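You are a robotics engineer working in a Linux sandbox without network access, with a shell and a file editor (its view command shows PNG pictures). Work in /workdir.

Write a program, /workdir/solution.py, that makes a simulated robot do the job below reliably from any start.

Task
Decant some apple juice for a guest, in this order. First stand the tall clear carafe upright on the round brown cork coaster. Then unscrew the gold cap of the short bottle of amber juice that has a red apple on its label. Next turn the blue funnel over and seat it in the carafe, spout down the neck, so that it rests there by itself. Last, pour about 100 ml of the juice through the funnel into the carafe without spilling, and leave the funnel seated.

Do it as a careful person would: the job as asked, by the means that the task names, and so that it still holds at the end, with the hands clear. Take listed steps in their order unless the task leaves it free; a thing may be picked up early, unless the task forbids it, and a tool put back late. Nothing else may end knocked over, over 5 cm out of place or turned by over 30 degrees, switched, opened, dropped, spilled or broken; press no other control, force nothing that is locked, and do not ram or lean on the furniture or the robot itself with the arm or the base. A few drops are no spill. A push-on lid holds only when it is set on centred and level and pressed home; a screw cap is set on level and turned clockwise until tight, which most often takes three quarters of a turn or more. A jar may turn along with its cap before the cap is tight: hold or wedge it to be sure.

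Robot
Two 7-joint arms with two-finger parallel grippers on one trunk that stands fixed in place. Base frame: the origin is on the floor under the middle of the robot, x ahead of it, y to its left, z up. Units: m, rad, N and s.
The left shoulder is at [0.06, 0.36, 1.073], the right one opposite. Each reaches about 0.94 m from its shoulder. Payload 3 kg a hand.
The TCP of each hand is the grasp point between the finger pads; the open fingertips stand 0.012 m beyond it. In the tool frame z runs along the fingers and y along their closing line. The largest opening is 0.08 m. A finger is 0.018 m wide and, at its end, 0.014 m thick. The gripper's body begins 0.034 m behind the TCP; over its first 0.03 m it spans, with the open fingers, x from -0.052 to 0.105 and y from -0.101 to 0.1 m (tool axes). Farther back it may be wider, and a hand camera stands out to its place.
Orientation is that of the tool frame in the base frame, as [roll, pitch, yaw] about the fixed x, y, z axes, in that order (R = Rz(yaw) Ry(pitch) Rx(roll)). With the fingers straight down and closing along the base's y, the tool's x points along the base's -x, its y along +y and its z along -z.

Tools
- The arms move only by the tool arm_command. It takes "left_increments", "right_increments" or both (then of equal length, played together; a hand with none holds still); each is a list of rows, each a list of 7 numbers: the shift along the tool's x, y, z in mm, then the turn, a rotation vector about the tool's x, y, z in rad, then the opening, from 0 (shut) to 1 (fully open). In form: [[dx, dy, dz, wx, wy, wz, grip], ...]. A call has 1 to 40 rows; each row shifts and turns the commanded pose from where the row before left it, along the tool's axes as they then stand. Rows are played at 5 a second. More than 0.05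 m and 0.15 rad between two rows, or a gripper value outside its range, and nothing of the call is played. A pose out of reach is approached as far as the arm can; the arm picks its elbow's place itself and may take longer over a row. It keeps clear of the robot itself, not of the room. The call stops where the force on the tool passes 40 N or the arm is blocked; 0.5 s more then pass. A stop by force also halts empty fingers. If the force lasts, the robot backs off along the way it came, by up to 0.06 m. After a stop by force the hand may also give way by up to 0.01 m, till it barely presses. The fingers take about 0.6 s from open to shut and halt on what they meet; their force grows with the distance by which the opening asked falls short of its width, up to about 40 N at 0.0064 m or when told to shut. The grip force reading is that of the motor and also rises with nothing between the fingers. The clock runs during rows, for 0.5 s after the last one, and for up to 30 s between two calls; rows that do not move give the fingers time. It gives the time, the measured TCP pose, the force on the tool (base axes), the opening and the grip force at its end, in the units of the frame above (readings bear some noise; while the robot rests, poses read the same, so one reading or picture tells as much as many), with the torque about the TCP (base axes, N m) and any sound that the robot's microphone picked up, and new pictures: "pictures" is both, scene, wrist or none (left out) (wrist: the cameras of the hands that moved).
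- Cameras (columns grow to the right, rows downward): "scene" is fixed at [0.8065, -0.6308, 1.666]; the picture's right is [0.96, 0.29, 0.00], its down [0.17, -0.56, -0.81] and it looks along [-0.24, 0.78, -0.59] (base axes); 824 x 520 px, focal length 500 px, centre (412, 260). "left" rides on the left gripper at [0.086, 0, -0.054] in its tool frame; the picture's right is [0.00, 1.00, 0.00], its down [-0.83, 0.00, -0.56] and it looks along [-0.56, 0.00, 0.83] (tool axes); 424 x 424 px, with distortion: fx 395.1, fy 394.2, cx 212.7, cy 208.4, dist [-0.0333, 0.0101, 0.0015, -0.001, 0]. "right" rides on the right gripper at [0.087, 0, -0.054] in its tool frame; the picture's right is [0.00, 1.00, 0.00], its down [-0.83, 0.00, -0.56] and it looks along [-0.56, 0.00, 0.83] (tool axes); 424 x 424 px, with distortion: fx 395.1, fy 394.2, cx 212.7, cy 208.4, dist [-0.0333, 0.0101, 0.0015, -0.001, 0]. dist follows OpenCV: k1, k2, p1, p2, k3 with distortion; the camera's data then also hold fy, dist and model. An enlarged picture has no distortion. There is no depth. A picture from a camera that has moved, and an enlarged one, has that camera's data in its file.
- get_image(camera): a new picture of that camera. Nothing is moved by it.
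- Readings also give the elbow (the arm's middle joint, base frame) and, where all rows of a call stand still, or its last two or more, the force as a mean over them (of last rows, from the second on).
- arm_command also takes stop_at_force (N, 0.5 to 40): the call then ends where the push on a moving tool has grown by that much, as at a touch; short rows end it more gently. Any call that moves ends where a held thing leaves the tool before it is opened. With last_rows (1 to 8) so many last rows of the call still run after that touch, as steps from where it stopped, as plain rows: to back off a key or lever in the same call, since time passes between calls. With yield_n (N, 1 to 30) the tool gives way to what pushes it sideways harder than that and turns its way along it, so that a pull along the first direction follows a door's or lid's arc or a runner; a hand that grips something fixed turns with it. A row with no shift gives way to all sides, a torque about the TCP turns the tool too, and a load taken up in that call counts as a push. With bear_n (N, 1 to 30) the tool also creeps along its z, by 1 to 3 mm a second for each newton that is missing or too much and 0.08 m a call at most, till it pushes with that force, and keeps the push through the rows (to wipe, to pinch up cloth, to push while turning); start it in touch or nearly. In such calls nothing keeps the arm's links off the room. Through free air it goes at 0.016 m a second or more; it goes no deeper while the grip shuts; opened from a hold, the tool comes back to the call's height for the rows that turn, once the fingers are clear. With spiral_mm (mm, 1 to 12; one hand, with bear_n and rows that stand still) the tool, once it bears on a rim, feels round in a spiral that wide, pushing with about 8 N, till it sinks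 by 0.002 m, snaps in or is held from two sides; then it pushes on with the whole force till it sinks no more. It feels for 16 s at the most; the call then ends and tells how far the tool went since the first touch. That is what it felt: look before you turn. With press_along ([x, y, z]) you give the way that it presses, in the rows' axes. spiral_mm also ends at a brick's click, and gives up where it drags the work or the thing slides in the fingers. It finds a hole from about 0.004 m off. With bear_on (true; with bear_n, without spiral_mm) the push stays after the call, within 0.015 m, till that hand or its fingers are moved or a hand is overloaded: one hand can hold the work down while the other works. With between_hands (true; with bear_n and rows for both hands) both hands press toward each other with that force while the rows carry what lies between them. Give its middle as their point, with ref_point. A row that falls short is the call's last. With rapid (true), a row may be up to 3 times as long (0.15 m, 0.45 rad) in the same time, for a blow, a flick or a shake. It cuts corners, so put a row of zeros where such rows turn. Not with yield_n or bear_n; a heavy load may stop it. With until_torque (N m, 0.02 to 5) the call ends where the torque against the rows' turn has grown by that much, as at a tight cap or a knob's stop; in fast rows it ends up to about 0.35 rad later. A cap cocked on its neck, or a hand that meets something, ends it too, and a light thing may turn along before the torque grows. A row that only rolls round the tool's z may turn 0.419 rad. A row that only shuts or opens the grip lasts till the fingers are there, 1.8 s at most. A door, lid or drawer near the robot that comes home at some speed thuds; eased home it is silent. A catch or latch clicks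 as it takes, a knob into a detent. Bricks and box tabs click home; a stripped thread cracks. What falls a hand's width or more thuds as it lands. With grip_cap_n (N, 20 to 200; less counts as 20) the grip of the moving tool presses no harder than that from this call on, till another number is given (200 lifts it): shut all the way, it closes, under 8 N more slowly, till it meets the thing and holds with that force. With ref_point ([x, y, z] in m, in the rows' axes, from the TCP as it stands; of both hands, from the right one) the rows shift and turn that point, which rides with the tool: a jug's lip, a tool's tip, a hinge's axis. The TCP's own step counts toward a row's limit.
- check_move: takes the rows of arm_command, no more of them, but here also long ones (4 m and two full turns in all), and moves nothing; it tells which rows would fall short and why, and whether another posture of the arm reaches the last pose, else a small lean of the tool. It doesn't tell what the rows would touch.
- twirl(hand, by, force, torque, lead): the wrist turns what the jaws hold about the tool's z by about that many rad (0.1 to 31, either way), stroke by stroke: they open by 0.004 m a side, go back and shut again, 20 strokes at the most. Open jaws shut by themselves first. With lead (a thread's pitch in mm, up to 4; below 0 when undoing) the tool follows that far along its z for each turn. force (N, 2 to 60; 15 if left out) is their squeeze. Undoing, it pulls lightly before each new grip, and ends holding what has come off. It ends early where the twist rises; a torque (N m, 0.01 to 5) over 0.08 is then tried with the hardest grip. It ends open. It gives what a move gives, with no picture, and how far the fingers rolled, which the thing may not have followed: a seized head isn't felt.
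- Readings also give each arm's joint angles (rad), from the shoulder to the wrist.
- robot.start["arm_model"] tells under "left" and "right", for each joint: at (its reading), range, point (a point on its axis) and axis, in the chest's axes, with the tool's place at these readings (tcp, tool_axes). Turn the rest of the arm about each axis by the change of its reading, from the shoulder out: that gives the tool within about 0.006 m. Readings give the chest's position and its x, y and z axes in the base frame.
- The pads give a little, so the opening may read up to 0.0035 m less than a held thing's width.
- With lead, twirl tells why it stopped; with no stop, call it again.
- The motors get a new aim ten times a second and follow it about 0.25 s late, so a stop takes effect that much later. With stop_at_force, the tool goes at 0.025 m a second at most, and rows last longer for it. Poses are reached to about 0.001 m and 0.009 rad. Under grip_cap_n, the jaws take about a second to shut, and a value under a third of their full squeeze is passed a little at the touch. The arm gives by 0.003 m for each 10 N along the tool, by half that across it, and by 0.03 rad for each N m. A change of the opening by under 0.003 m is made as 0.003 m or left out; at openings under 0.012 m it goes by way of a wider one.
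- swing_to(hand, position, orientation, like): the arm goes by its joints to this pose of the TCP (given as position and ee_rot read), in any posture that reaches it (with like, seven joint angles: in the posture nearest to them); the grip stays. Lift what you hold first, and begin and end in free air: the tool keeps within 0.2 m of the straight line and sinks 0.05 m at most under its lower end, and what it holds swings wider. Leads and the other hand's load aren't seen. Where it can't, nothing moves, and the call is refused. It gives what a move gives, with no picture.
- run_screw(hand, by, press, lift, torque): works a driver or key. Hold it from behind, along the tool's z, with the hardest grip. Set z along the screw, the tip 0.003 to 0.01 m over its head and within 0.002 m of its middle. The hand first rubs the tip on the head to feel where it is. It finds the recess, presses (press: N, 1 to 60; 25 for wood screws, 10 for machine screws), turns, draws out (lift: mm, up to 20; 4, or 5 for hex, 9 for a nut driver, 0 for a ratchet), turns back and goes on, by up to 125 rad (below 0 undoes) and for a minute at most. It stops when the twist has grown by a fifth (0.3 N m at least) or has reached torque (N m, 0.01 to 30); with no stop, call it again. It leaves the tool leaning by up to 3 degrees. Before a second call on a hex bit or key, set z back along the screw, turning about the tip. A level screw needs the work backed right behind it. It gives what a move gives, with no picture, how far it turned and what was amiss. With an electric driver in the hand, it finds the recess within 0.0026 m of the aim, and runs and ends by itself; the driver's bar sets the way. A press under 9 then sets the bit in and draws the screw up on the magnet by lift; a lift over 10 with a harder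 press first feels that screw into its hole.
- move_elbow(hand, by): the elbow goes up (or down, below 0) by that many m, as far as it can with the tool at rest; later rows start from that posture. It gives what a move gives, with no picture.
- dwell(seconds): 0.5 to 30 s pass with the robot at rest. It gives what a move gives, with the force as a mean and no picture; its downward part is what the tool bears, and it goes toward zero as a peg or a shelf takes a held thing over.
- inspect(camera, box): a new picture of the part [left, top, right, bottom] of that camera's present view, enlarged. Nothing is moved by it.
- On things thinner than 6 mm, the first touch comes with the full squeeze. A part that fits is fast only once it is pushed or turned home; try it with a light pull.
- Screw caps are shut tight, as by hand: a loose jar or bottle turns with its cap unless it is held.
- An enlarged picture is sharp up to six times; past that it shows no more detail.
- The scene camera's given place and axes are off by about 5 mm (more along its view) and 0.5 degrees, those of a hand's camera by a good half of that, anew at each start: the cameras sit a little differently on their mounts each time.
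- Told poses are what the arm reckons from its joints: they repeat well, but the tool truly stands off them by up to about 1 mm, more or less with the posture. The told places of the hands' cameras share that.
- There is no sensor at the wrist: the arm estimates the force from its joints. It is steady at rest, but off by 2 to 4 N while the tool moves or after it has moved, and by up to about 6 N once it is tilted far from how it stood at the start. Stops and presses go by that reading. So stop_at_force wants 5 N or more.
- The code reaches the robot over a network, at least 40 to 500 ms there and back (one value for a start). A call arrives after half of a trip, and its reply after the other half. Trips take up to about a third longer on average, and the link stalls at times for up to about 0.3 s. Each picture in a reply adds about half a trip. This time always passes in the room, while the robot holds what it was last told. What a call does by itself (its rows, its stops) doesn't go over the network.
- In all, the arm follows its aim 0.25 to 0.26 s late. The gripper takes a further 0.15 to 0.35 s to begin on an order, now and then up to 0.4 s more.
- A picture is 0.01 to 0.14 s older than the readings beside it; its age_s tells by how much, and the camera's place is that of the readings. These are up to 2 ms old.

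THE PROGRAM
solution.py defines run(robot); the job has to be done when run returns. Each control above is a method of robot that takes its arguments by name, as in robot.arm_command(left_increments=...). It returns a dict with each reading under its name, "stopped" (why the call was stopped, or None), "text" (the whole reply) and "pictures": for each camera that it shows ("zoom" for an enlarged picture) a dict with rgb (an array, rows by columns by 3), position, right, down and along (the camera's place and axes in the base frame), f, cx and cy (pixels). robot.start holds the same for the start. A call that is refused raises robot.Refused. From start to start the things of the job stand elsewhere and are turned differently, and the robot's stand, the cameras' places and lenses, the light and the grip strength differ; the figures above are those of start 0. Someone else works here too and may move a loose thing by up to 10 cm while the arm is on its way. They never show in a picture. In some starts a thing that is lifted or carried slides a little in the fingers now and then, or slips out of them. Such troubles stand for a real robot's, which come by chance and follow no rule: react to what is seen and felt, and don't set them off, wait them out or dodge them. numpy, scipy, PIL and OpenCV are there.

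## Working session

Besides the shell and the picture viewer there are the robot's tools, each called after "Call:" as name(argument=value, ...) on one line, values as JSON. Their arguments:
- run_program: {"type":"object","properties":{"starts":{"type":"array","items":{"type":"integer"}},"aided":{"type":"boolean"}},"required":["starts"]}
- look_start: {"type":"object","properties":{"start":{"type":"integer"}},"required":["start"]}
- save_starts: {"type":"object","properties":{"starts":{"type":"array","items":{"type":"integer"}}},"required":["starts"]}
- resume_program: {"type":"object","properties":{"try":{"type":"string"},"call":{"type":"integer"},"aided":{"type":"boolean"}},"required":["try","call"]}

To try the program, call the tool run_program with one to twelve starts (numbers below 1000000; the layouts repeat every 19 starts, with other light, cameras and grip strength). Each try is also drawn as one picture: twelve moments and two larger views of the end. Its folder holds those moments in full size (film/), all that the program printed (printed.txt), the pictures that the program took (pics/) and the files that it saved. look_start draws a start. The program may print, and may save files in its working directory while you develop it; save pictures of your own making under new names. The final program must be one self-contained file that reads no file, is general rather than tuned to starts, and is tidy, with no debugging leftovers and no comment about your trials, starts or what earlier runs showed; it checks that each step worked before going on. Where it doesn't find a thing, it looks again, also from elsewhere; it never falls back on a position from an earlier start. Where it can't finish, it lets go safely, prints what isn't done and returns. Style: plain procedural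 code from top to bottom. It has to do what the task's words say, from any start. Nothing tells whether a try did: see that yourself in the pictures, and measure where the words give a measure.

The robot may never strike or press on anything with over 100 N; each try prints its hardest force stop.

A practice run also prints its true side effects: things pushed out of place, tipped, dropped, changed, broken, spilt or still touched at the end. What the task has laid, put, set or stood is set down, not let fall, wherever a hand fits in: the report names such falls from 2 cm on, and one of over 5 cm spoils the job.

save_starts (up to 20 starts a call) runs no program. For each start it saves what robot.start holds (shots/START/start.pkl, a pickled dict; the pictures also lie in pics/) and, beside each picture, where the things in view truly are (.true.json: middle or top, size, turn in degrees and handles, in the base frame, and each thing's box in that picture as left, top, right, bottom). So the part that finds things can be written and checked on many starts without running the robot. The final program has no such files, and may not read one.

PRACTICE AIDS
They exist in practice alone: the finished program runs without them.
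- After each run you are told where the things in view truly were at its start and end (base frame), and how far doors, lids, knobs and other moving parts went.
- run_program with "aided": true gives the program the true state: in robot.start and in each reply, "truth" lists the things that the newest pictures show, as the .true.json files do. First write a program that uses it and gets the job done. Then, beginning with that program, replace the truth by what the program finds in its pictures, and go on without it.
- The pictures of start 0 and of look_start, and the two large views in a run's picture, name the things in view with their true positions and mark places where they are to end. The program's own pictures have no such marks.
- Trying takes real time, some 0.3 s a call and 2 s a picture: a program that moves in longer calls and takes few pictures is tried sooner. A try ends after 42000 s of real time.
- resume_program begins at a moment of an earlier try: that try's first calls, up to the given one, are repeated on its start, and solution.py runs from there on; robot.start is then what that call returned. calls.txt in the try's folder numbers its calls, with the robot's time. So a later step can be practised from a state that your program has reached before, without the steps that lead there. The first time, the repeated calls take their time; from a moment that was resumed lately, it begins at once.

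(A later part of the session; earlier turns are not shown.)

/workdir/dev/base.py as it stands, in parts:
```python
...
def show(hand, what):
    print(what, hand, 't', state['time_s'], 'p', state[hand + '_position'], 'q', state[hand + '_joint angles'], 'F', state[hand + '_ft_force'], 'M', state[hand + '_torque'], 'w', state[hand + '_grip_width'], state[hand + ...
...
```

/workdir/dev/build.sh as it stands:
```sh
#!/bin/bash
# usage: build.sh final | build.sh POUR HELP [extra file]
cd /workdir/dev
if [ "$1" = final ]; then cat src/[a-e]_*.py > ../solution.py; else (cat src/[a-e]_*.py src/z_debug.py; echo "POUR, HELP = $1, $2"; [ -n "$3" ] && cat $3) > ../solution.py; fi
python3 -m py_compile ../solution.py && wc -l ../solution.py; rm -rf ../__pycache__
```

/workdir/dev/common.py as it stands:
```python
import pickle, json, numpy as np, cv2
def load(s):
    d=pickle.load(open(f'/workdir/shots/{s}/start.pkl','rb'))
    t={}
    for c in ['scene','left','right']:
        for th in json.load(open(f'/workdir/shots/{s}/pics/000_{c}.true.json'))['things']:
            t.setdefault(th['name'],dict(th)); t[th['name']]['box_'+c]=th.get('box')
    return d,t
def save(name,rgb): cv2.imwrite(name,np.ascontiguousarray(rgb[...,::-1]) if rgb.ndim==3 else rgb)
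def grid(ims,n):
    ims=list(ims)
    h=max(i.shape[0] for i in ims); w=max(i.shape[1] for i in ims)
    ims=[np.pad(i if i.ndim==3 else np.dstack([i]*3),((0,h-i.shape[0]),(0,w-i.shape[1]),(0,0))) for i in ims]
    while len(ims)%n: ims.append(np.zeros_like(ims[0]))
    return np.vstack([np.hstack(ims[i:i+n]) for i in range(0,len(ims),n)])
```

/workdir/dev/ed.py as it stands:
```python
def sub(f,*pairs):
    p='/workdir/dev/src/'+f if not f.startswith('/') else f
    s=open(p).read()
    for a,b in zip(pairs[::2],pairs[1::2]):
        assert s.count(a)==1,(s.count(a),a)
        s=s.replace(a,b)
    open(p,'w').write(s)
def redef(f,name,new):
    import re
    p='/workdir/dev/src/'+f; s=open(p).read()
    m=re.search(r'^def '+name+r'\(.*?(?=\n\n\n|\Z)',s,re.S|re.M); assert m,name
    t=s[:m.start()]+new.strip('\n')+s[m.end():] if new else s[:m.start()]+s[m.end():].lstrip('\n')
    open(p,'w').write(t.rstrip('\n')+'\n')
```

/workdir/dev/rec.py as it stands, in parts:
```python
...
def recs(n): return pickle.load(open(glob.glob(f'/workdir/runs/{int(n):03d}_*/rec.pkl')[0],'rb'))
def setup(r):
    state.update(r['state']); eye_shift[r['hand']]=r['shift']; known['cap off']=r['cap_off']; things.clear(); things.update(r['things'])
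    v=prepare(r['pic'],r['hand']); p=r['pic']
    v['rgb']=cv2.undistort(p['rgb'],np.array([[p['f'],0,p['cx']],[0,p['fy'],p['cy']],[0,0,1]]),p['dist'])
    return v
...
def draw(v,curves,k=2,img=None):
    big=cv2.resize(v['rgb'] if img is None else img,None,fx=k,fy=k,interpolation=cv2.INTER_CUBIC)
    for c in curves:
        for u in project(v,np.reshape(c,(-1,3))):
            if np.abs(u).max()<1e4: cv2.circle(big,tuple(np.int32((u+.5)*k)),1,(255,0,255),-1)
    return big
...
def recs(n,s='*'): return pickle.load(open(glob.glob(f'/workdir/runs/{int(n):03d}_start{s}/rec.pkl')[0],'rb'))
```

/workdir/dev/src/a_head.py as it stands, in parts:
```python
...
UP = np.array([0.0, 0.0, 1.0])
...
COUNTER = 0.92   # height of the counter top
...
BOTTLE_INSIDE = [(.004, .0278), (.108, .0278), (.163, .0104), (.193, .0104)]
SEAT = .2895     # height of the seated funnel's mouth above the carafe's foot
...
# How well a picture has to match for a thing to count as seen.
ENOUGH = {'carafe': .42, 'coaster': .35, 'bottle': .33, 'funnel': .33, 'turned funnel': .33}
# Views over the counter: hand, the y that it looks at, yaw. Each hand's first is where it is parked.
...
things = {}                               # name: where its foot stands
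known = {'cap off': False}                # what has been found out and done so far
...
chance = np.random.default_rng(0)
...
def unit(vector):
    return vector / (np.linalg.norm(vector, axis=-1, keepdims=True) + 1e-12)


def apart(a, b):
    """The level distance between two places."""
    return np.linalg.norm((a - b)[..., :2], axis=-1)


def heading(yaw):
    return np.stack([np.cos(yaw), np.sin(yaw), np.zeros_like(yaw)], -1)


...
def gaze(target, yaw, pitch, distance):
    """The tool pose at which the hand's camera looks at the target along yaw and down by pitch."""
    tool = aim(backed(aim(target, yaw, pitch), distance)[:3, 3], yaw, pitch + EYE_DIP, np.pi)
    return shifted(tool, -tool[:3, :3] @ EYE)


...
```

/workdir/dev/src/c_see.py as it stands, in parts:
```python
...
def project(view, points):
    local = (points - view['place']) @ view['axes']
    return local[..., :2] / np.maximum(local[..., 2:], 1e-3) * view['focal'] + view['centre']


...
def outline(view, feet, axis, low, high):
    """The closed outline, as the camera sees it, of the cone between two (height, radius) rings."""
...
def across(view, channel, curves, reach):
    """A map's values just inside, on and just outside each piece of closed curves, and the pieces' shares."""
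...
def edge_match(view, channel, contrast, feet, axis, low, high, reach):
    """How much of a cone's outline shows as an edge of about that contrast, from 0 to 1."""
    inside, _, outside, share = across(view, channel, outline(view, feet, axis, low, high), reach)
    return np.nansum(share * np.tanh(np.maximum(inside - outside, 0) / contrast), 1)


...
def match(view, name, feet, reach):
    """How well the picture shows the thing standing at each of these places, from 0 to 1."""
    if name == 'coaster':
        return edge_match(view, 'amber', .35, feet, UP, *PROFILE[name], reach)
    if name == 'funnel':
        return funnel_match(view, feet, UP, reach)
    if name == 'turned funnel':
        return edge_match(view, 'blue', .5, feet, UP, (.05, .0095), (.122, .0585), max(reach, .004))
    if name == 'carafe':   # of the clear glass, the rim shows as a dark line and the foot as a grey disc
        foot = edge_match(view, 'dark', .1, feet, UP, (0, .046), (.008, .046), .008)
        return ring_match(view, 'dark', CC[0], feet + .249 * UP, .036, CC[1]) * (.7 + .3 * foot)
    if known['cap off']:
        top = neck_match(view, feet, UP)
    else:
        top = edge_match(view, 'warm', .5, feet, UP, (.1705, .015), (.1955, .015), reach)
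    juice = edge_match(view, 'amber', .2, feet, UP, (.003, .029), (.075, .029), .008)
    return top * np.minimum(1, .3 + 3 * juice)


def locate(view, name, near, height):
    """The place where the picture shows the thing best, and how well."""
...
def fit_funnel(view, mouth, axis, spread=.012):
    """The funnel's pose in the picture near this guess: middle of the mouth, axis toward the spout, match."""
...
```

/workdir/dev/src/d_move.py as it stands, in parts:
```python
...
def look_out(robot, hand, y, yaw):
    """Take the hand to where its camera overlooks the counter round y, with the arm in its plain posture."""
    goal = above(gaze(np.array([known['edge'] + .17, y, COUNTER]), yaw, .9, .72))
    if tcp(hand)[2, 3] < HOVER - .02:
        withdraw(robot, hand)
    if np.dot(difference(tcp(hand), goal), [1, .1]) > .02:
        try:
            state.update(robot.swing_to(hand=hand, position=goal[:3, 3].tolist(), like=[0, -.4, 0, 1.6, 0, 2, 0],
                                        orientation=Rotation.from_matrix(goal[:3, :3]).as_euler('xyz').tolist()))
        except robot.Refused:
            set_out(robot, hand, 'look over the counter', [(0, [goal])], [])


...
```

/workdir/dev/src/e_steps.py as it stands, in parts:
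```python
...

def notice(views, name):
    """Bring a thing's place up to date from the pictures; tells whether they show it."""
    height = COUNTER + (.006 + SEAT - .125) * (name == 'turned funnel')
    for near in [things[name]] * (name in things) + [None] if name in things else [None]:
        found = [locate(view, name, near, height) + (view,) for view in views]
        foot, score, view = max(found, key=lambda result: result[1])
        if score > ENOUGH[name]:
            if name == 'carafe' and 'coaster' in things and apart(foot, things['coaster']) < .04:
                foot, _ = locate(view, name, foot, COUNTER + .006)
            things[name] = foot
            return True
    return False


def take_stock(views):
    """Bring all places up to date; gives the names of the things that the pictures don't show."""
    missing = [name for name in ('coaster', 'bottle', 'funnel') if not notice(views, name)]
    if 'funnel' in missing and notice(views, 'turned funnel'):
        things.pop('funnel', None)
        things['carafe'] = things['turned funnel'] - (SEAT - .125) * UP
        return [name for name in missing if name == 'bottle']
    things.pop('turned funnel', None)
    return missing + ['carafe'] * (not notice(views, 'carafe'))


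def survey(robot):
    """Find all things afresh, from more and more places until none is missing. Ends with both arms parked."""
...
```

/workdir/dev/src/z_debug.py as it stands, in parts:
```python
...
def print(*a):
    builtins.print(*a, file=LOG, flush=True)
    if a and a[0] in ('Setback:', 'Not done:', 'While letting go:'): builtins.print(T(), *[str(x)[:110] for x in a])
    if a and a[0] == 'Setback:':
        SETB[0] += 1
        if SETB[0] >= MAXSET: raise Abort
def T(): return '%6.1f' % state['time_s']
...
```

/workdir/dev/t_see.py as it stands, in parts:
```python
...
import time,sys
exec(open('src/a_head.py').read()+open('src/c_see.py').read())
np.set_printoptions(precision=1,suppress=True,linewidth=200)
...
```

View /workdir/dev/m.png

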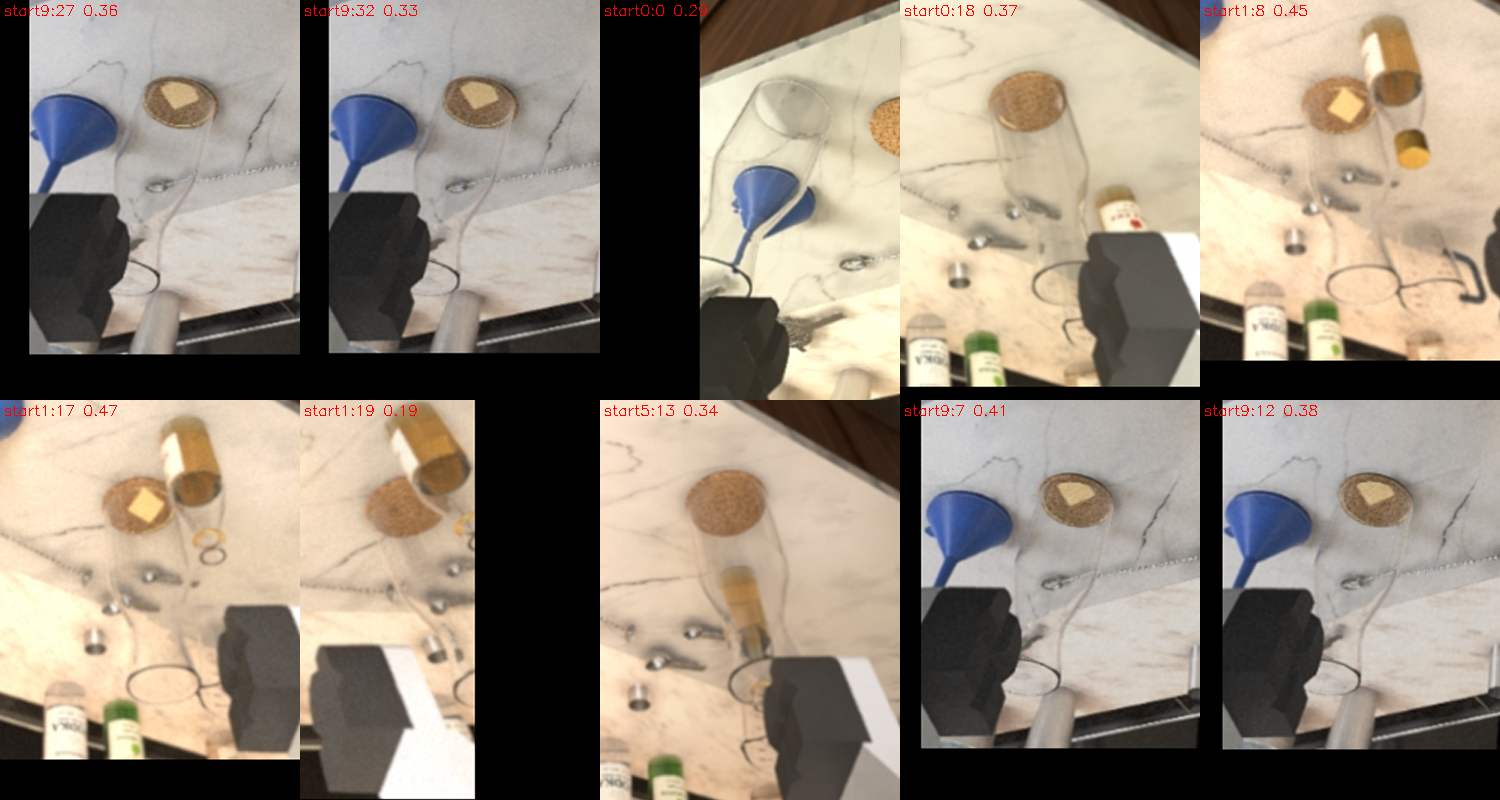

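```bash
cd /workdir/dev && python3 - <<'E'
from ed import *
sub('c_see.py',"CC[0], feet + .249 * UP, .036, CC[1])",".12, feet + .249 * UP, .036, .003)")
sub('a_head.py',"'funnel': .33, 'turned funnel': .33}","'funnel': .2, 'turned funnel': .3}")
sub('d_move.py',"gaze(np.array([known['edge'] + .17, y, COUNTER]), yaw, .9, .72)","gaze(np.array([known['edge'] + .17, y, COUNTER + .16]), yaw, .75, .6)")
redef('e_steps.py','notice','''
def notice(views, name):
    """Bring a thing's place up to date from the pictures; tells how well they show it, 0 if they don't."""
    height = COUNTER + (.006 + SEAT - .125) * (name == 'turned funnel')
    found = [(*locate(view, name, None, height), view) for view in views]
    for view in views if name in things else []:
        foot, score = locate(view, name, things[name], height)
        found.append((foot, 1.3 * score, view))   # where it is expected, less of it needs to show
    foot, score, view = max(found, key=lambda result: result[1])
    if score < ENOUGH[name]:
        return 0
    if name == 'carafe' and 'coaster' in things and apart(foot, things['coaster']) < .04:
        foot, _ = locate(view, name, foot, COUNTER + .006)
    things[name] = foot
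    return score
''')
redef('e_steps.py','take_stock','''
def take_stock(views):
    """Bring all places up to date; gives the names of the things that the pictures don't show."""
    seen = {name: notice(views, name) for name in ('coaster', 'bottle', 'funnel', 'turned funnel')}
    if seen['turned funnel'] > seen['funnel']:
        things.pop('funnel', None)
        things['carafe'] = things['turned funnel'] - (SEAT - .125) * UP
        return ['bottle'] * (not seen['bottle'])
    things.pop('turned funnel', None)
    seen['carafe'] = notice(views, 'carafe')
    return [name for name in ('carafe', 'coaster', 'bottle', 'funnel') if not seen[name]]
''')
E
./build.sh 0 0
```

```text
1145 ../solution.py
```

Call:
run_program(starts=[9,2], aided=true)

```text
start 9: the program ran to its end; ended at 337 s after 148 calls; force stops 0; side effects: none; picture: runs/015_start9/film.png
truly, at the start (base frame, m): carafe middle [0.595, -0.08, 1.045], turned -90.0 degrees; coaster middle [0.738, -0.042, 0.923], turned -42.0 degrees; apple juice bottle middle [0.697, 0.244, 1.016], turned -51.0 degrees; funnel middle [0.715, -0.21, 0.982], turned -90.0 degrees; apple juice bottle cap middle [0.697, 0.244, 1.106], turned -51.0 degrees
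truly, at the end (base frame, m): carafe middle [0.737, -0.038, 1.051], turned -110.0 degrees; coaster middle [0.738, -0.042, 0.923], turned -42.0 degrees; apple juice bottle middle [0.698, 0.248, 1.016], turned -51.0 degrees; funnel middle [0.727, -0.049, 1.155], turned -135.0 degrees

start 2: the program ran to its end; ended at 369 s after 145 calls; force stops 0; side effects: none; picture: runs/015_start2/film.png
truly, at the start (base frame, m): carafe middle [0.645, -0.13, 1.045], turned -90.0 degrees; coaster middle [0.815, -0.045, 0.923], turned 128.0 degrees; apple juice bottle middle [0.84, 0.252, 1.016], turned 165.0 degrees; funnel middle [0.765, -0.26, 0.982], turned -90.0 degrees
truly, at the end (base frame, m): carafe middle [0.816, -0.045, 1.051], turned -90.0 degrees; coaster middle [0.815, -0.045, 0.923], turned 128.0 degrees; apple juice bottle middle [0.84, 0.254, 1.016], turned 165.0 degrees; funnel middle [0.806, -0.054, 1.154], turned -147.0 degrees
```

```bash
cd /workdir/runs && sed -n '/take the funnel/,$p' 015_start9/log.txt | cut -c1-230
```

```text
 207.5 plan right take the funnel [(0.7, -0.2, 1.02, 59), (0.61, -0.3, 1.42, 75)] [ 0.2 -0.2 -0.3  1.9  1.6  1.2  1.4]
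 210.4    truth apple juice bottle cap [0.593, 0.1, 1.107] -> [0.593, -0.3, 0.93] tilt 0
 210.4 notice funnel [14] [0.38 0.38] [ 0.717 -0.2    0.92 ] err [ 1.5 10. ]
 211.9 notice funnel [15] [0.26 0.26] [ 0.717 -0.199  0.92 ] err [ 1.9 10.8]
 216.6 grip right funnel 0.0165 [0.7, -0.1, 4.3]
 229.5 plan left get a view [(0.54, -0.08, 1.36, -51), (0.54, -0.08, 1.36, -51)] [ 0.5 -0.3  0.2  1.6  0.1  1.4 -0.2]
 231.2    truth funnel [0.715, -0.21, 0.982] -> [0.626, -0.21, 1.158] tilt 179
 231.2 fit funnel 16 shift [ 0.1 -4.3 -4.7] axis [ 0.022 -0.035 -0.999] score 0.54 centre [ 0.635 -0.207  1.153] true [0.626, -0.21, 1.158] 179
 231.2 tab [-0.779 -0.627  0.005]
 235.6 plan left take over the funnel [(0.62, -0.16, 1.31, -74), (0.7, 0.03, 1.24, -59)] [ 0.4 -0.2  0.2  1.6  0.5  1.2  0.8]
 242.8 grip left funnel 0.0048 [0.7, -0.4, -0.2]
 244.6 plan right draw back [(0.6, -0.31, 1.42, 75), (0.6, -0.31, 1.42, 75)] [ 0.2  0.1 -0.2  2.2  1.7  1.4 -2.3]
 252.1 plan left seat the funnel [(0.72, 0.01, 1.31, -74), (0.71, 0.04, 1.24, -74)] [0.5 0.4 0.2 1.5 0.4 0.8 0.8]
 258.6 plan right get a view [(0.66, -0.14, 1.39, 53), (0.66, -0.14, 1.39, 53)] [ 0.4 -0.3 -0.1  1.5  0.1  1.7 -0.6]
 260.6    truth funnel [0.626, -0.21, 1.158] -> [0.726, -0.038, 1.266] tilt 177
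 260.6 fit funnel 17 shift [0.2 7.4 0.7] axis [ 0.018  0.084 -0.996] score 0.62 centre [ 0.735 -0.026  1.265] true [0.726, -0.038, 1.266] 177
 260.6 notice carafe [17] [0.63 0.63 0.71] [ 0.736 -0.039  0.926] err [-1.2 -0.6]
 260.6 plan left seat the funnel [(0.72, -0.0, 1.3, -77), (0.72, 0.03, 1.23, -77)] [0.3 0.5 0.2 0.9 0.4 1.3 0.6]
 266.9   >> left  [] to go [-0.8 -0.7 -0. ] at [ 0.724 -0.     1.193] F [1.9, 2.8, 0.0] w 0.0045
 268.4 plan left draw back [(0.53, 0.1, 1.42, -77), (0.53, 0.1, 1.42, -77)] [0.2 0.4 0.2 1.4 0.6 1.  0.5]
 274.5 plan right draw back [(0.5, -0.19, 1.42, 52), (0.5, -0.19, 1.42, 52)] [ 0.3  0.3 -0.1  0.9  0.2  1.7 -0.6]
 279.1    truth funnel [0.726, -0.038, 1.266] -> [0.727, -0.049, 1.155] tilt 175
 279.1 notice coaster [18, 19] [0.61 0.66 0.61 0.66] [ 0.737 -0.042  0.92 ] err [-1.4  0.4]
 279.1 notice bottle [18, 19] [0.69 0.47 0.69 0.47] [0.691 0.248 0.92 ] err [-7.   1.2]
 279.1 notice funnel [18, 19] [0.21 0.23] [0.829 0.021 0.92 ] err [101.8  70.4]
 279.1 notice turned funnel [18, 19] [0.55 0.72 0.55 0.72] [ 0.736 -0.037  1.091] err [ 8.8 12.3]
 290.9 plan left take the bottle [(0.69, 0.25, 1.0, 14), (0.73, 0.09, 1.25, 0)] [ 0.3 -0.5  0.1  2.1 -1.7  0.6 -1.4]
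 294.1 notice bottle [20] [0.55 0.56] [0.698 0.248 0.92 ] err [0.1 1.2]
 296.9 notice bottle [21] [0.38 0.38] [0.698 0.246 0.92 ] err [ 0.2 -0.7]
 302.4 grip left bottle 0.0588 [-1.2, 3.2, -1.4]
 302.4 level [20, 21] 0.0835 [0.094, 0.081] 193 ml
 307.4    truth apple juice bottle [0.698, 0.247, 1.017] -> [0.736, 0.153, 1.212] tilt 0
 307.4 notice turned funnel [22] [0.72 0.72] [ 0.735 -0.037  1.091] err [ 7.7 11.9]
 310.9    truth apple juice bottle [0.736, 0.153, 1.212] -> [0.734, 0.06, 1.228] tilt 55
 321.6   >> left stopped in row 15 (left hand): the force on the tool changed by as muc [] to go [-0.4 -1.2 -8. ] at [0.695 0.247 1.   ] F [-0.6, 1.1, -3.3] w 0.0588
 327.3    truth apple juice bottle [0.734, 0.06, 1.228] -> [0.698, 0.248, 1.016] tilt 0
 328.8 notice bottle [24] [0.4  0.41] [0.699 0.247 0.92 ] err [ 0.9 -0.6]
 328.8 level [24, 25] 0.0830 [0.0815, 0.093] 192 ml
 333.7 to pour 98.78602576896031
 336.7 notice coaster [26, 27] [0.62 0.66 0.62 0.66] [ 0.736 -0.042  0.92 ] err [-1.8  0.4]
 336.7 notice bottle [26, 27] [0.68 0.48 0.68 0.48] [0.692 0.248 0.92 ] err [-5.9 -0.2]
 336.7 notice funnel [26, 27] [0.21 0.23] [0.83  0.022 0.92 ] err [102.5  71.1]
 336.7 notice turned funnel [26, 27] [0.44 0.72 0.44 0.72] [ 0.735 -0.037  1.091] err [ 8.1 12.3]
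 336.7 end; real 447 s edge 0.534 {'left': array([-0.001, -0.001, -0.002]), 'right': array([ 0.001, -0.001, -0.003])}
```

View /workdir/runs/015_start9/film.png

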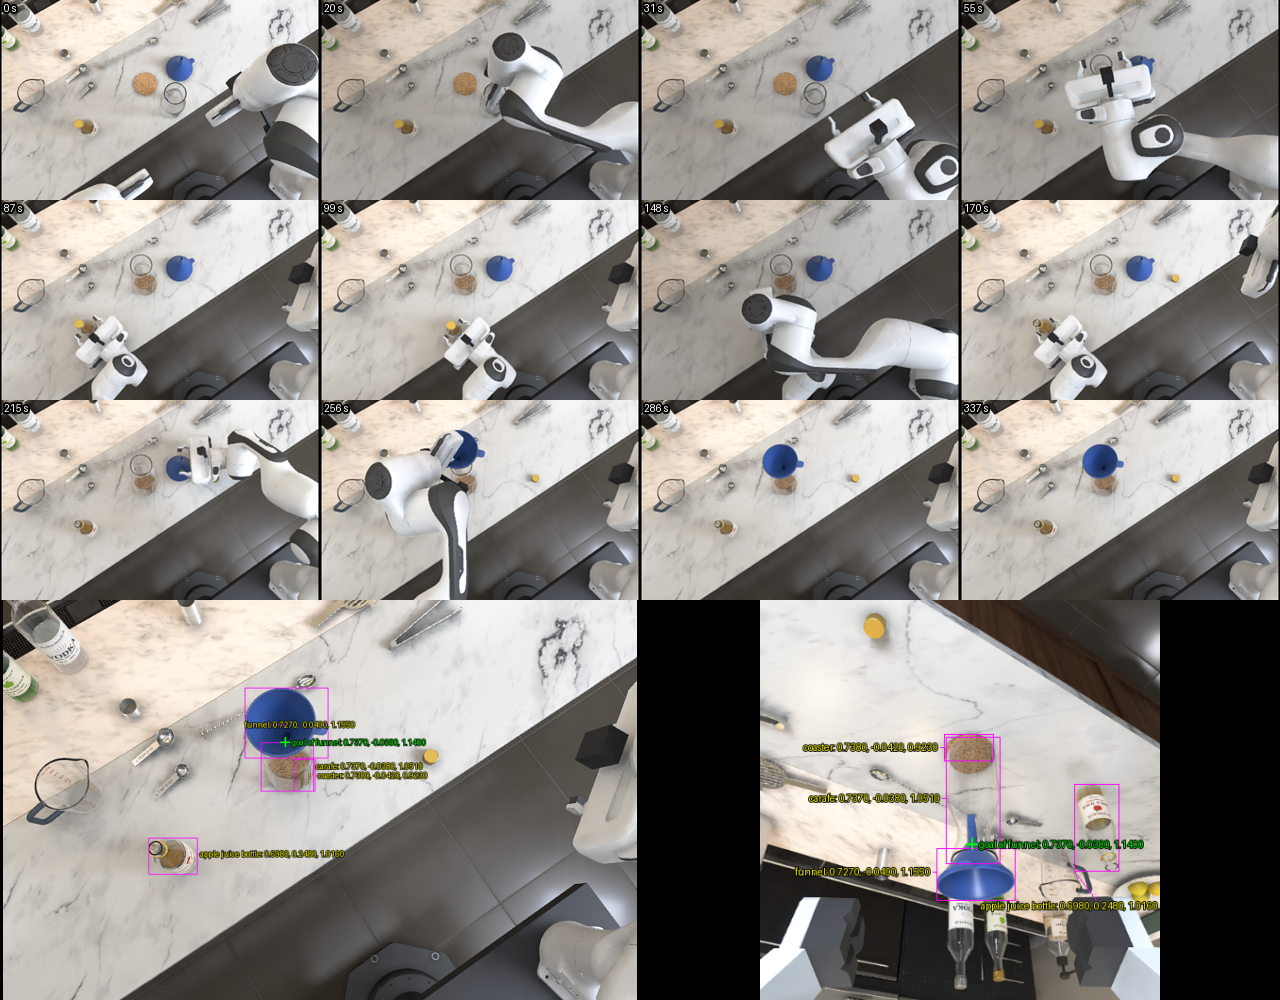

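```bash
cd /workdir/dev && grep -E "fit funnel|level|truth funnel" ../runs/015_start2/log.txt | cut -c1-200; cat > t6.py <<'E'
from rec import *
R=recs(15,9); ims=[]
for i in (16,17):
    r=R[i]; v=setup(r); a=[x for x in r['asked'] if x[0]=='fit'][0]
    m,x,s=fit_funnel(v,a[1],a[2])
    ims.append(draw(v,[outline(v,m[None],x,(.003,.0585),(.075,.0095)),outline(v,m[None],x,(.075,.0085),(.125,.006))],k=1.3))
for i in (20,21,22,23):
    r=R[i]; v=setup(r); ims.append(draw(v,[],k=1.3))
save('m.png',grid(ims,3))
E
python3 t6.py
```

```text
 251.7    truth funnel [0.765, -0.26, 0.982] -> [0.668, -0.12, 1.157] tilt 180
 251.7 fit funnel 16 shift [ 2.3 -3.2 -4.7] axis [ 0.007 -0.031 -1.   ] score 0.53 centre [ 0.681 -0.125  1.153] true [0.668, -0.12, 1.157] 180
 284.0    truth funnel [0.668, -0.12, 1.157] -> [0.794, -0.034, 1.263] tilt 168
 284.0 fit funnel 17 shift [ 5.  14.  -0.7] axis [ 0.091 -0.166 -0.982] score 0.64 centre [ 0.811 -0.016  1.26 ] true [0.794, -0.034, 1.263] 168
 305.4    truth funnel [0.794, -0.034, 1.263] -> [0.806, -0.054, 1.154] tilt 175
 330.8 level [20, 21] 0.1085 [0.109, 0.108] 254 ml
 359.0 level [24, 25] 0.1090 [0.109, 0.109] 255 ml
```

View /workdir/dev/m.png

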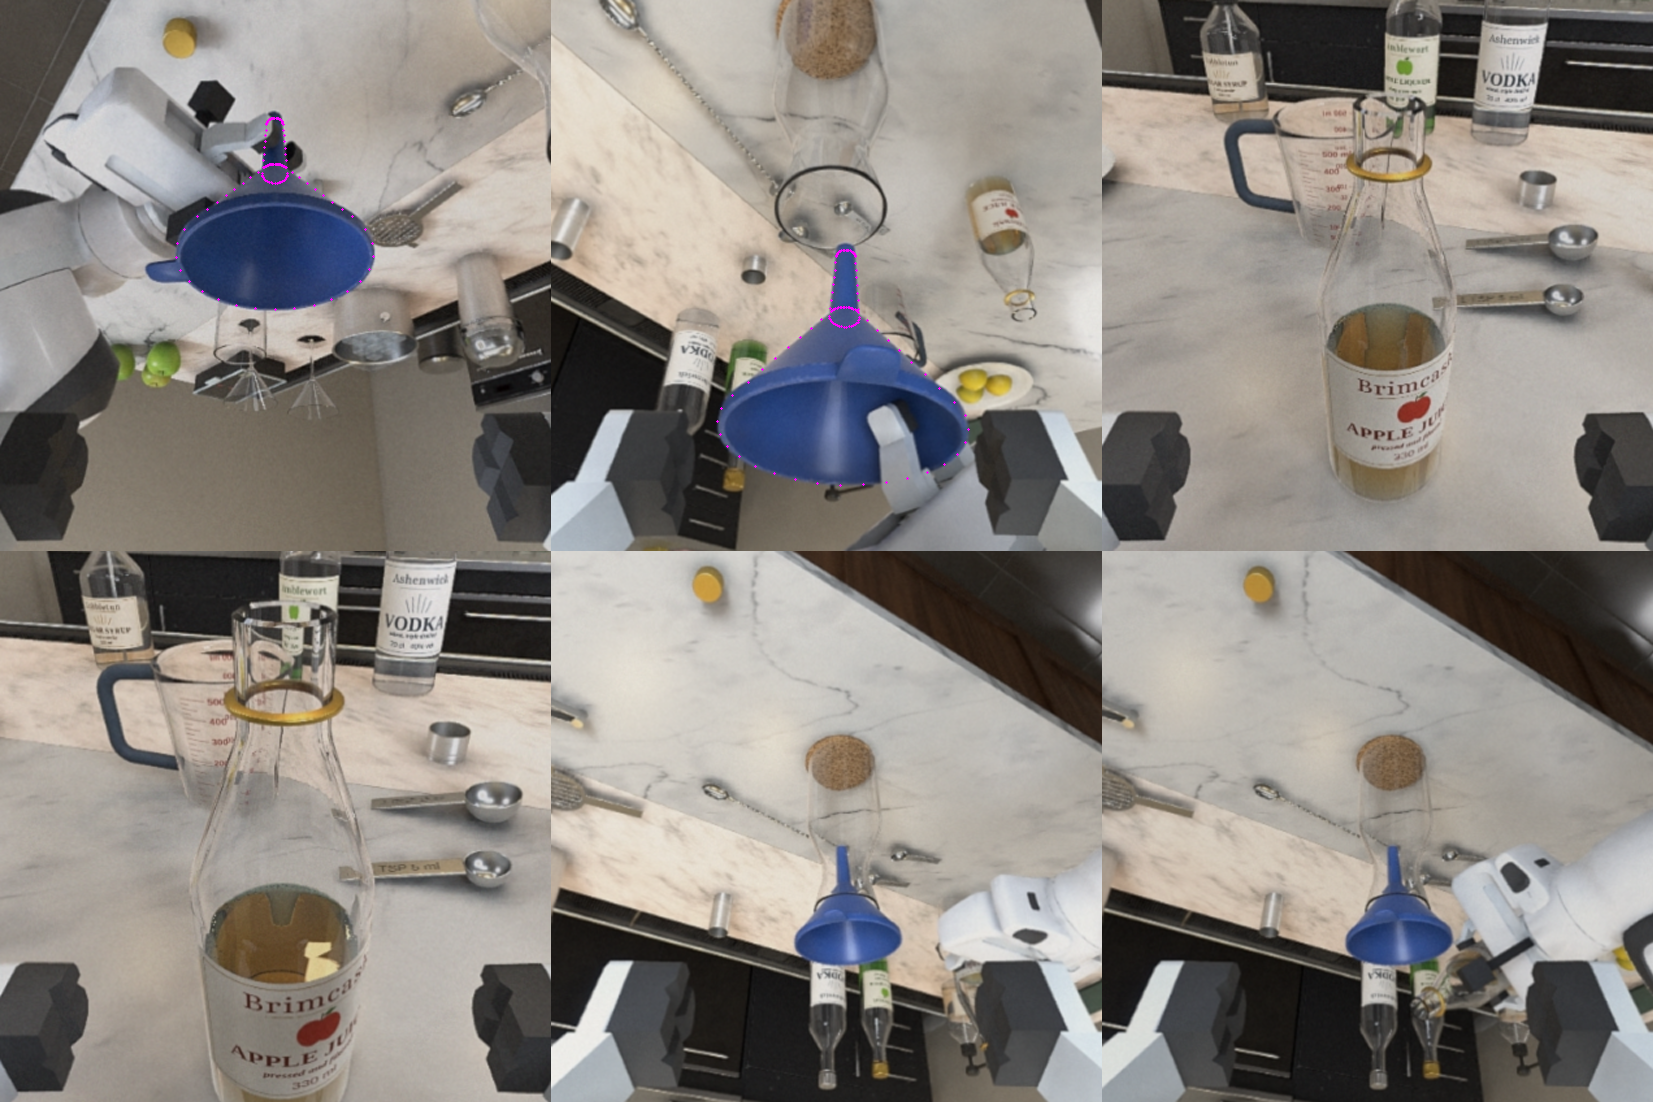

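```bash
cd /workdir/dev && cat > t7.py <<'E'
from rec import *
ims=[]
for s in (9,2):
  R=recs(15,s)
  for i in (20,21,24,25):
    r=R[i]; v=setup(r); foot=[x for x in r['asked'] if x[0]=='level'][0][1]
    levels=np.arange(.012,.145,.0005); radii=np.interp(levels,*np.transpose(BOTTLE_INSIDE))
    d=foot-v['place']; a0=np.arctan2(d[1],d[0])
    rings=foot+levels[:,None,None]*UP+radii[:,None,None]*heading(a0+np.linspace(-np.pi,np.pi,73))
    out=[]
    for ch in('dark','warm'):
        inside,_,outside,share=across(v,ch,rings,.001); e=np.tanh((inside-outside)/.3)
        far=np.nanmean(e[:,24:48],1); near=np.nan_to_num(np.hstack([e[:,:12],e[:,-12:]])).mean(1); side=np.nan_to_num(np.hstack([e[:,14:22],e[:,50:58]])).mean(1)
        out+=['%s far %.4f %.2f near %.4f %.2f'%(ch,levels[far.argmax()],far.max(),levels[near.argmax()],near.max())]
        if ch=='dark': k=far.argmax()
    print(s,i,*out)
    if i<22:
        c=project(v,foot+levels[k]*UP); im=draw(v,[rings[k][::2]],k=3); c=np.int32(c*3); ims.append(im[max(0,c[1]-260):c[1]+260,c[0]-220:c[0]+220])
save('m.png',grid(ims,4)); print(R[16]['truth']['funnel'],R[16]['truth']['apple juice bottle'])
E
python3 t7.py
```

```text
9 20 dark far 0.0845 0.81 near 0.0940 0.85 warm far 0.0820 0.54 near 0.0945 0.73
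9 21 dark far 0.0835 0.81 near 0.0910 0.41 warm far 0.0810 0.58 near 0.0920 0.57
9 24 dark far 0.0830 0.86 near 0.0915 0.46 warm far 0.0810 0.59 near 0.0920 0.60
9 25 dark far 0.0840 0.85 near 0.0930 0.87 warm far 0.0815 0.55 near 0.0935 0.73
2 20 dark far 0.1100 0.82 near 0.1090 0.78 warm far 0.1055 0.47 near 0.1115 0.27
2 21 dark far 0.1100 0.71 near 0.1080 0.69 warm far 0.1055 0.51 near 0.1100 0.49
2 24 dark far 0.1110 0.73 near 0.1085 0.70 warm far 0.1060 0.51 near 0.1110 0.48
2 25 dark far 0.1100 0.82 near 0.1090 0.78 warm far 0.1055 0.47 near 0.1115 0.28
{'name': 'funnel', 'centre': [0.668, -0.12, 1.157], 'size': [0.135, 0.115, 0.125], 'yaw': -180.0, 'tilt': 180, 'foot_top_z': [1.093, 1.22]} {'name': 'apple juice bottle', 'centre': [0.841, 0.252, 1.016], 'size': [0.06, 0.06, 0.193], 'yaw': 165.0, 'tilt': 0, 'foot_top_z': [0.92, 1.113]}
```

View /workdir/dev/m.png

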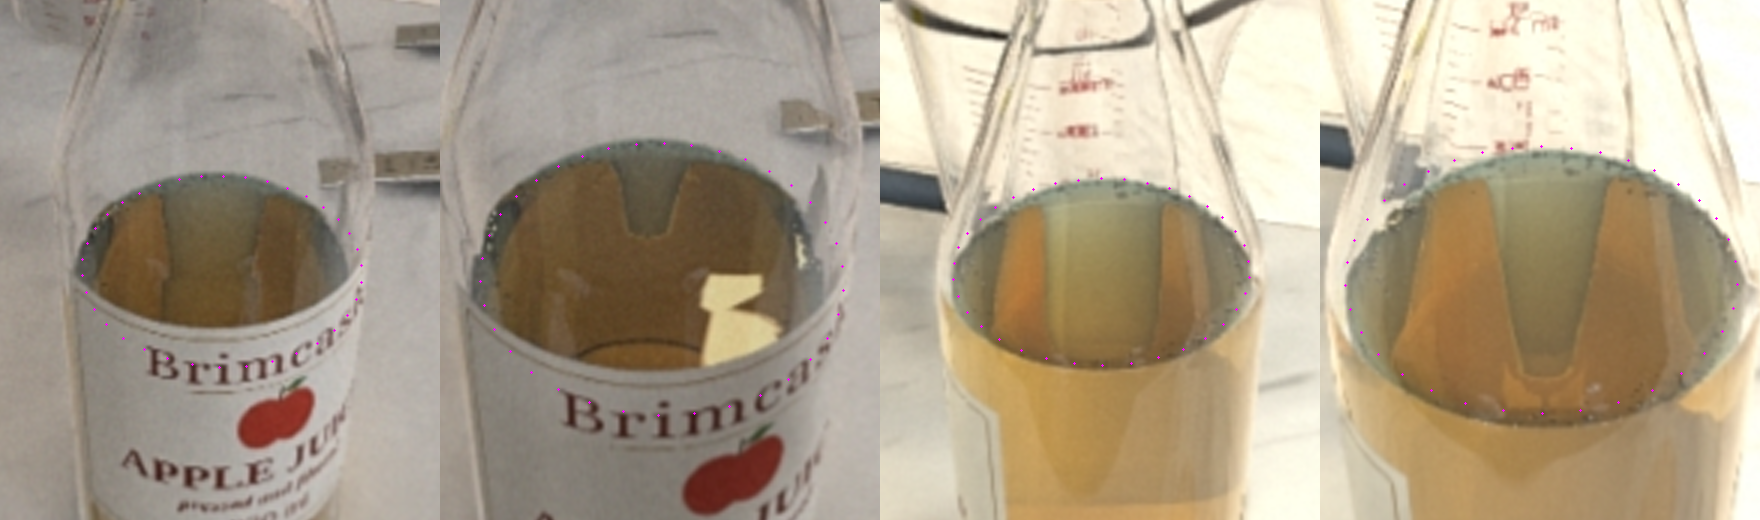

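```bash
cd /workdir/dev && python3 - <<'E'
from ed import *
redef('c_see.py','juice_level','''
def juice_level(views, foot):
    """The height of the juice in the standing bottle, going by the surface's far edge; the label may hide the near one."""
    levels = np.arange(.012, .145, .0005)
    radii = np.interp(levels, *np.transpose(BOTTLE_INSIDE))[:, None, None]
    score = 0
    for view in views:
        away = np.arctan2(*(foot - view['place'])[1::-1])
        rings = foot + levels[:, None, None] * UP + radii * heading(away + np.linspace(-np.pi, np.pi, 73))
        inside, _, outside, _ = across(view, 'dark', rings, .001)
        score = score + np.nansum(np.tanh((inside - outside)[:, 24:48] / .3), 1)
    return levels[score.argmax()]
''')
E
cat > t8.py <<'E'
from rec import *
import rec
def fm(view,mouths,axis,reach):
    P=rec.P
    return (.75*edge_match(view,'blue',.5,mouths,axis,(P[0],P[1]),(P[2],P[3]),reach)+.25*edge_match(view,'blue',.5,mouths,axis,(.075,P[4]),(P[6],P[5]),reach))
def fit(view,mouth,axis):
    mean=np.r_[mouth,axis]; dev=np.diag([.012]*3+[.15]*3); cov=dev@dev
    for k in range(14):
        g=chance.multivariate_normal(mean,cov,500); g[:,3:]=unit(g[:,3:])
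        s=fm(view,g[:,:3],g[:,3:],.006*.75**k); b=g[np.argsort(s)[-40:]]
        cov=.35*cov+.65*(b-mean).T@(b-mean)/40; mean=b.mean(0)
    return mean[:3],unit(mean[3:]),s.max()
V=[]
for s in (9,2):
    R=recs(15,s)
    for i in (16,17):
        r=R[i]; V.append((setup(r),[x for x in r['asked'] if x[0]=='fit'][0],r['truth']['funnel']))
for P in [(.003,.0585,.075,.0095,.0085,.006,.125),(.002,.0585,.075,.008,.0075,.0055,.125),(.001,.058,.075,.008,.0075,.005,.125),(.002,.0585,.075,.007,.007,.005,.125),(.002,.0595,.075,.008,.0075,.005,.125),(.002,.0585,.072,.009,.0075,.005,.125)]:
    rec.P=P; print(P); ims=[]
    for v,a,t in V:
        m,x,s=fit(v,a[1],a[2]); print('  ',((m-a[1])*1000).round(1),x,'tilt %.1f'%np.degrees(np.arccos(x[2])),'%.3f'%s,t['tilt'],t['foot_top_z'],'top %.4f'%(m[2]+.0575*np.hypot(*x[:2])))
        im=draw(v,[outline(v,m[None],x,P[:2],P[2:4]),outline(v,m[None],x,(.075,P[4]),(P[6],P[5]))],k=2.5); c=np.int32(project(v,m+.04*x)*2.5); ims.append(im[max(0,c[1]-290):c[1]+270,max(0,c[0]-260):c[0]+260])
    if P[:2]==(.001,.058): save('m.png',grid(ims,2))
E
python3 t8.py
```

```text
(0.003, 0.0585, 0.075, 0.0095, 0.0085, 0.006, 0.125)
   [ 0.8 -5.  -5.4] [ 0.024 -0.039 -0.999] tilt 177.4 0.544 179 [1.093, 1.222] top 1.2173
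   [0.6 8.  0.2] [ 0.021  0.086 -0.996] tilt 174.9 0.617 177 [1.2, 1.333] top 1.3320
   [ 2.2 -3.  -4.6] [ 0.007 -0.031 -1.   ] tilt 178.2 0.531 180 [1.093, 1.22] top 1.2172
   [ 4.9 13.8 -0.6] [ 0.091 -0.166 -0.982] tilt 169.1 0.645 168 [1.187, 1.34] top 1.3322
(0.002, 0.0585, 0.075, 0.008, 0.0075, 0.0055, 0.125)
   [-1.6 -2.2 -3.4] [ 0.01 -0.02 -1.  ] tilt 178.7 0.553 179 [1.093, 1.222] top 1.2179
   [-1.5  4.6  1.7] [ 0.006  0.064 -0.998] tilt 176.3 0.642 177 [1.2, 1.333] top 1.3320
   [ 1.7 -2.5 -5.1] [ 0.006 -0.028 -1.   ] tilt 178.4 0.534 180 [1.093, 1.22] top 1.2165
   [ 2.7 10.2 -0.4] [ 0.087 -0.178 -0.98 ] tilt 168.6 0.664 168 [1.187, 1.34] top 1.3329
(0.001, 0.058, 0.075, 0.008, 0.0075, 0.005, 0.125)
   [-2.3 -1.3 -3.7] [ 0.013 -0.02  -1.   ] tilt 178.6 0.556 179 [1.093, 1.222] top 1.2177
   [-2.1  3.8  1.2] [ 0.008  0.067 -0.998] tilt 176.1 0.624 177 [1.2, 1.333] top 1.3317
   [ 1.3 -1.9 -5.7] [ 0.009 -0.033 -0.999] tilt 178.0 0.530 180 [1.093, 1.22] top 1.2163
   [ 2.2  9.1 -0.9] [ 0.083 -0.184 -0.979] tilt 168.4 0.655 168 [1.187, 1.34] top 1.3327
(0.002, 0.0585, 0.075, 0.007, 0.007, 0.005, 0.125)
   [-2.4 -1.3 -2.5] [ 0.005 -0.014 -1.   ] tilt 179.2 0.555 179 [1.093, 1.222] top 1.2183
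   [-2.2  3.7  2.1] [ 0.004  0.06  -0.998] tilt 176.6 0.658 177 [1.2, 1.333] top 1.3322
   [ 1.3 -2.1 -4.7] [ 0.004 -0.025 -1.   ] tilt 178.5 0.532 180 [1.093, 1.22] top 1.2168
   [-0.1  5.9  1. ] [ 0.081 -0.191 -0.978] tilt 168.1 0.679 168 [1.187, 1.34] top 1.3349
(0.002, 0.0595, 0.075, 0.008, 0.0075, 0.005, 0.125)
   [ 0.2 -4.6 -5.2] [ 0.007 -0.011 -1.   ] tilt 179.3 0.549 179 [1.093, 1.222] top 1.2155
   [-0.3  6.4  1.1] [-0.     0.054 -0.999] tilt 176.9 0.646 177 [1.2, 1.333] top 1.3308
   [ 3.8 -5.1 -7.2] [ 0.004 -0.022 -1.   ] tilt 178.7 0.536 180 [1.093, 1.22] top 1.2141
   [ 3.8 12.1 -0.7] [ 0.086 -0.18  -0.98 ] tilt 168.5 0.665 168 [1.187, 1.34] top 1.3327
(0.002, 0.0585, 0.072, 0.009, 0.0075, 0.005, 0.125)
   [-2.2 -1.6 -2.9] [ 0.01  -0.016 -1.   ] tilt 178.9 0.555 179 [1.093, 1.222] top 1.2181
   [-2.2  3.7  2. ] [ 0.005  0.061 -0.998] tilt 176.5 0.659 177 [1.2, 1.333] top 1.3322
   [ 1.2 -2.  -4.6] [ 0.004 -0.024 -1.   ] tilt 178.6 0.534 180 [1.093, 1.22] top 1.2168
   [-0.1  6.   0.6] [ 0.085 -0.186 -0.979] tilt 168.2 0.675 168 [1.187, 1.34] top 1.3344
```

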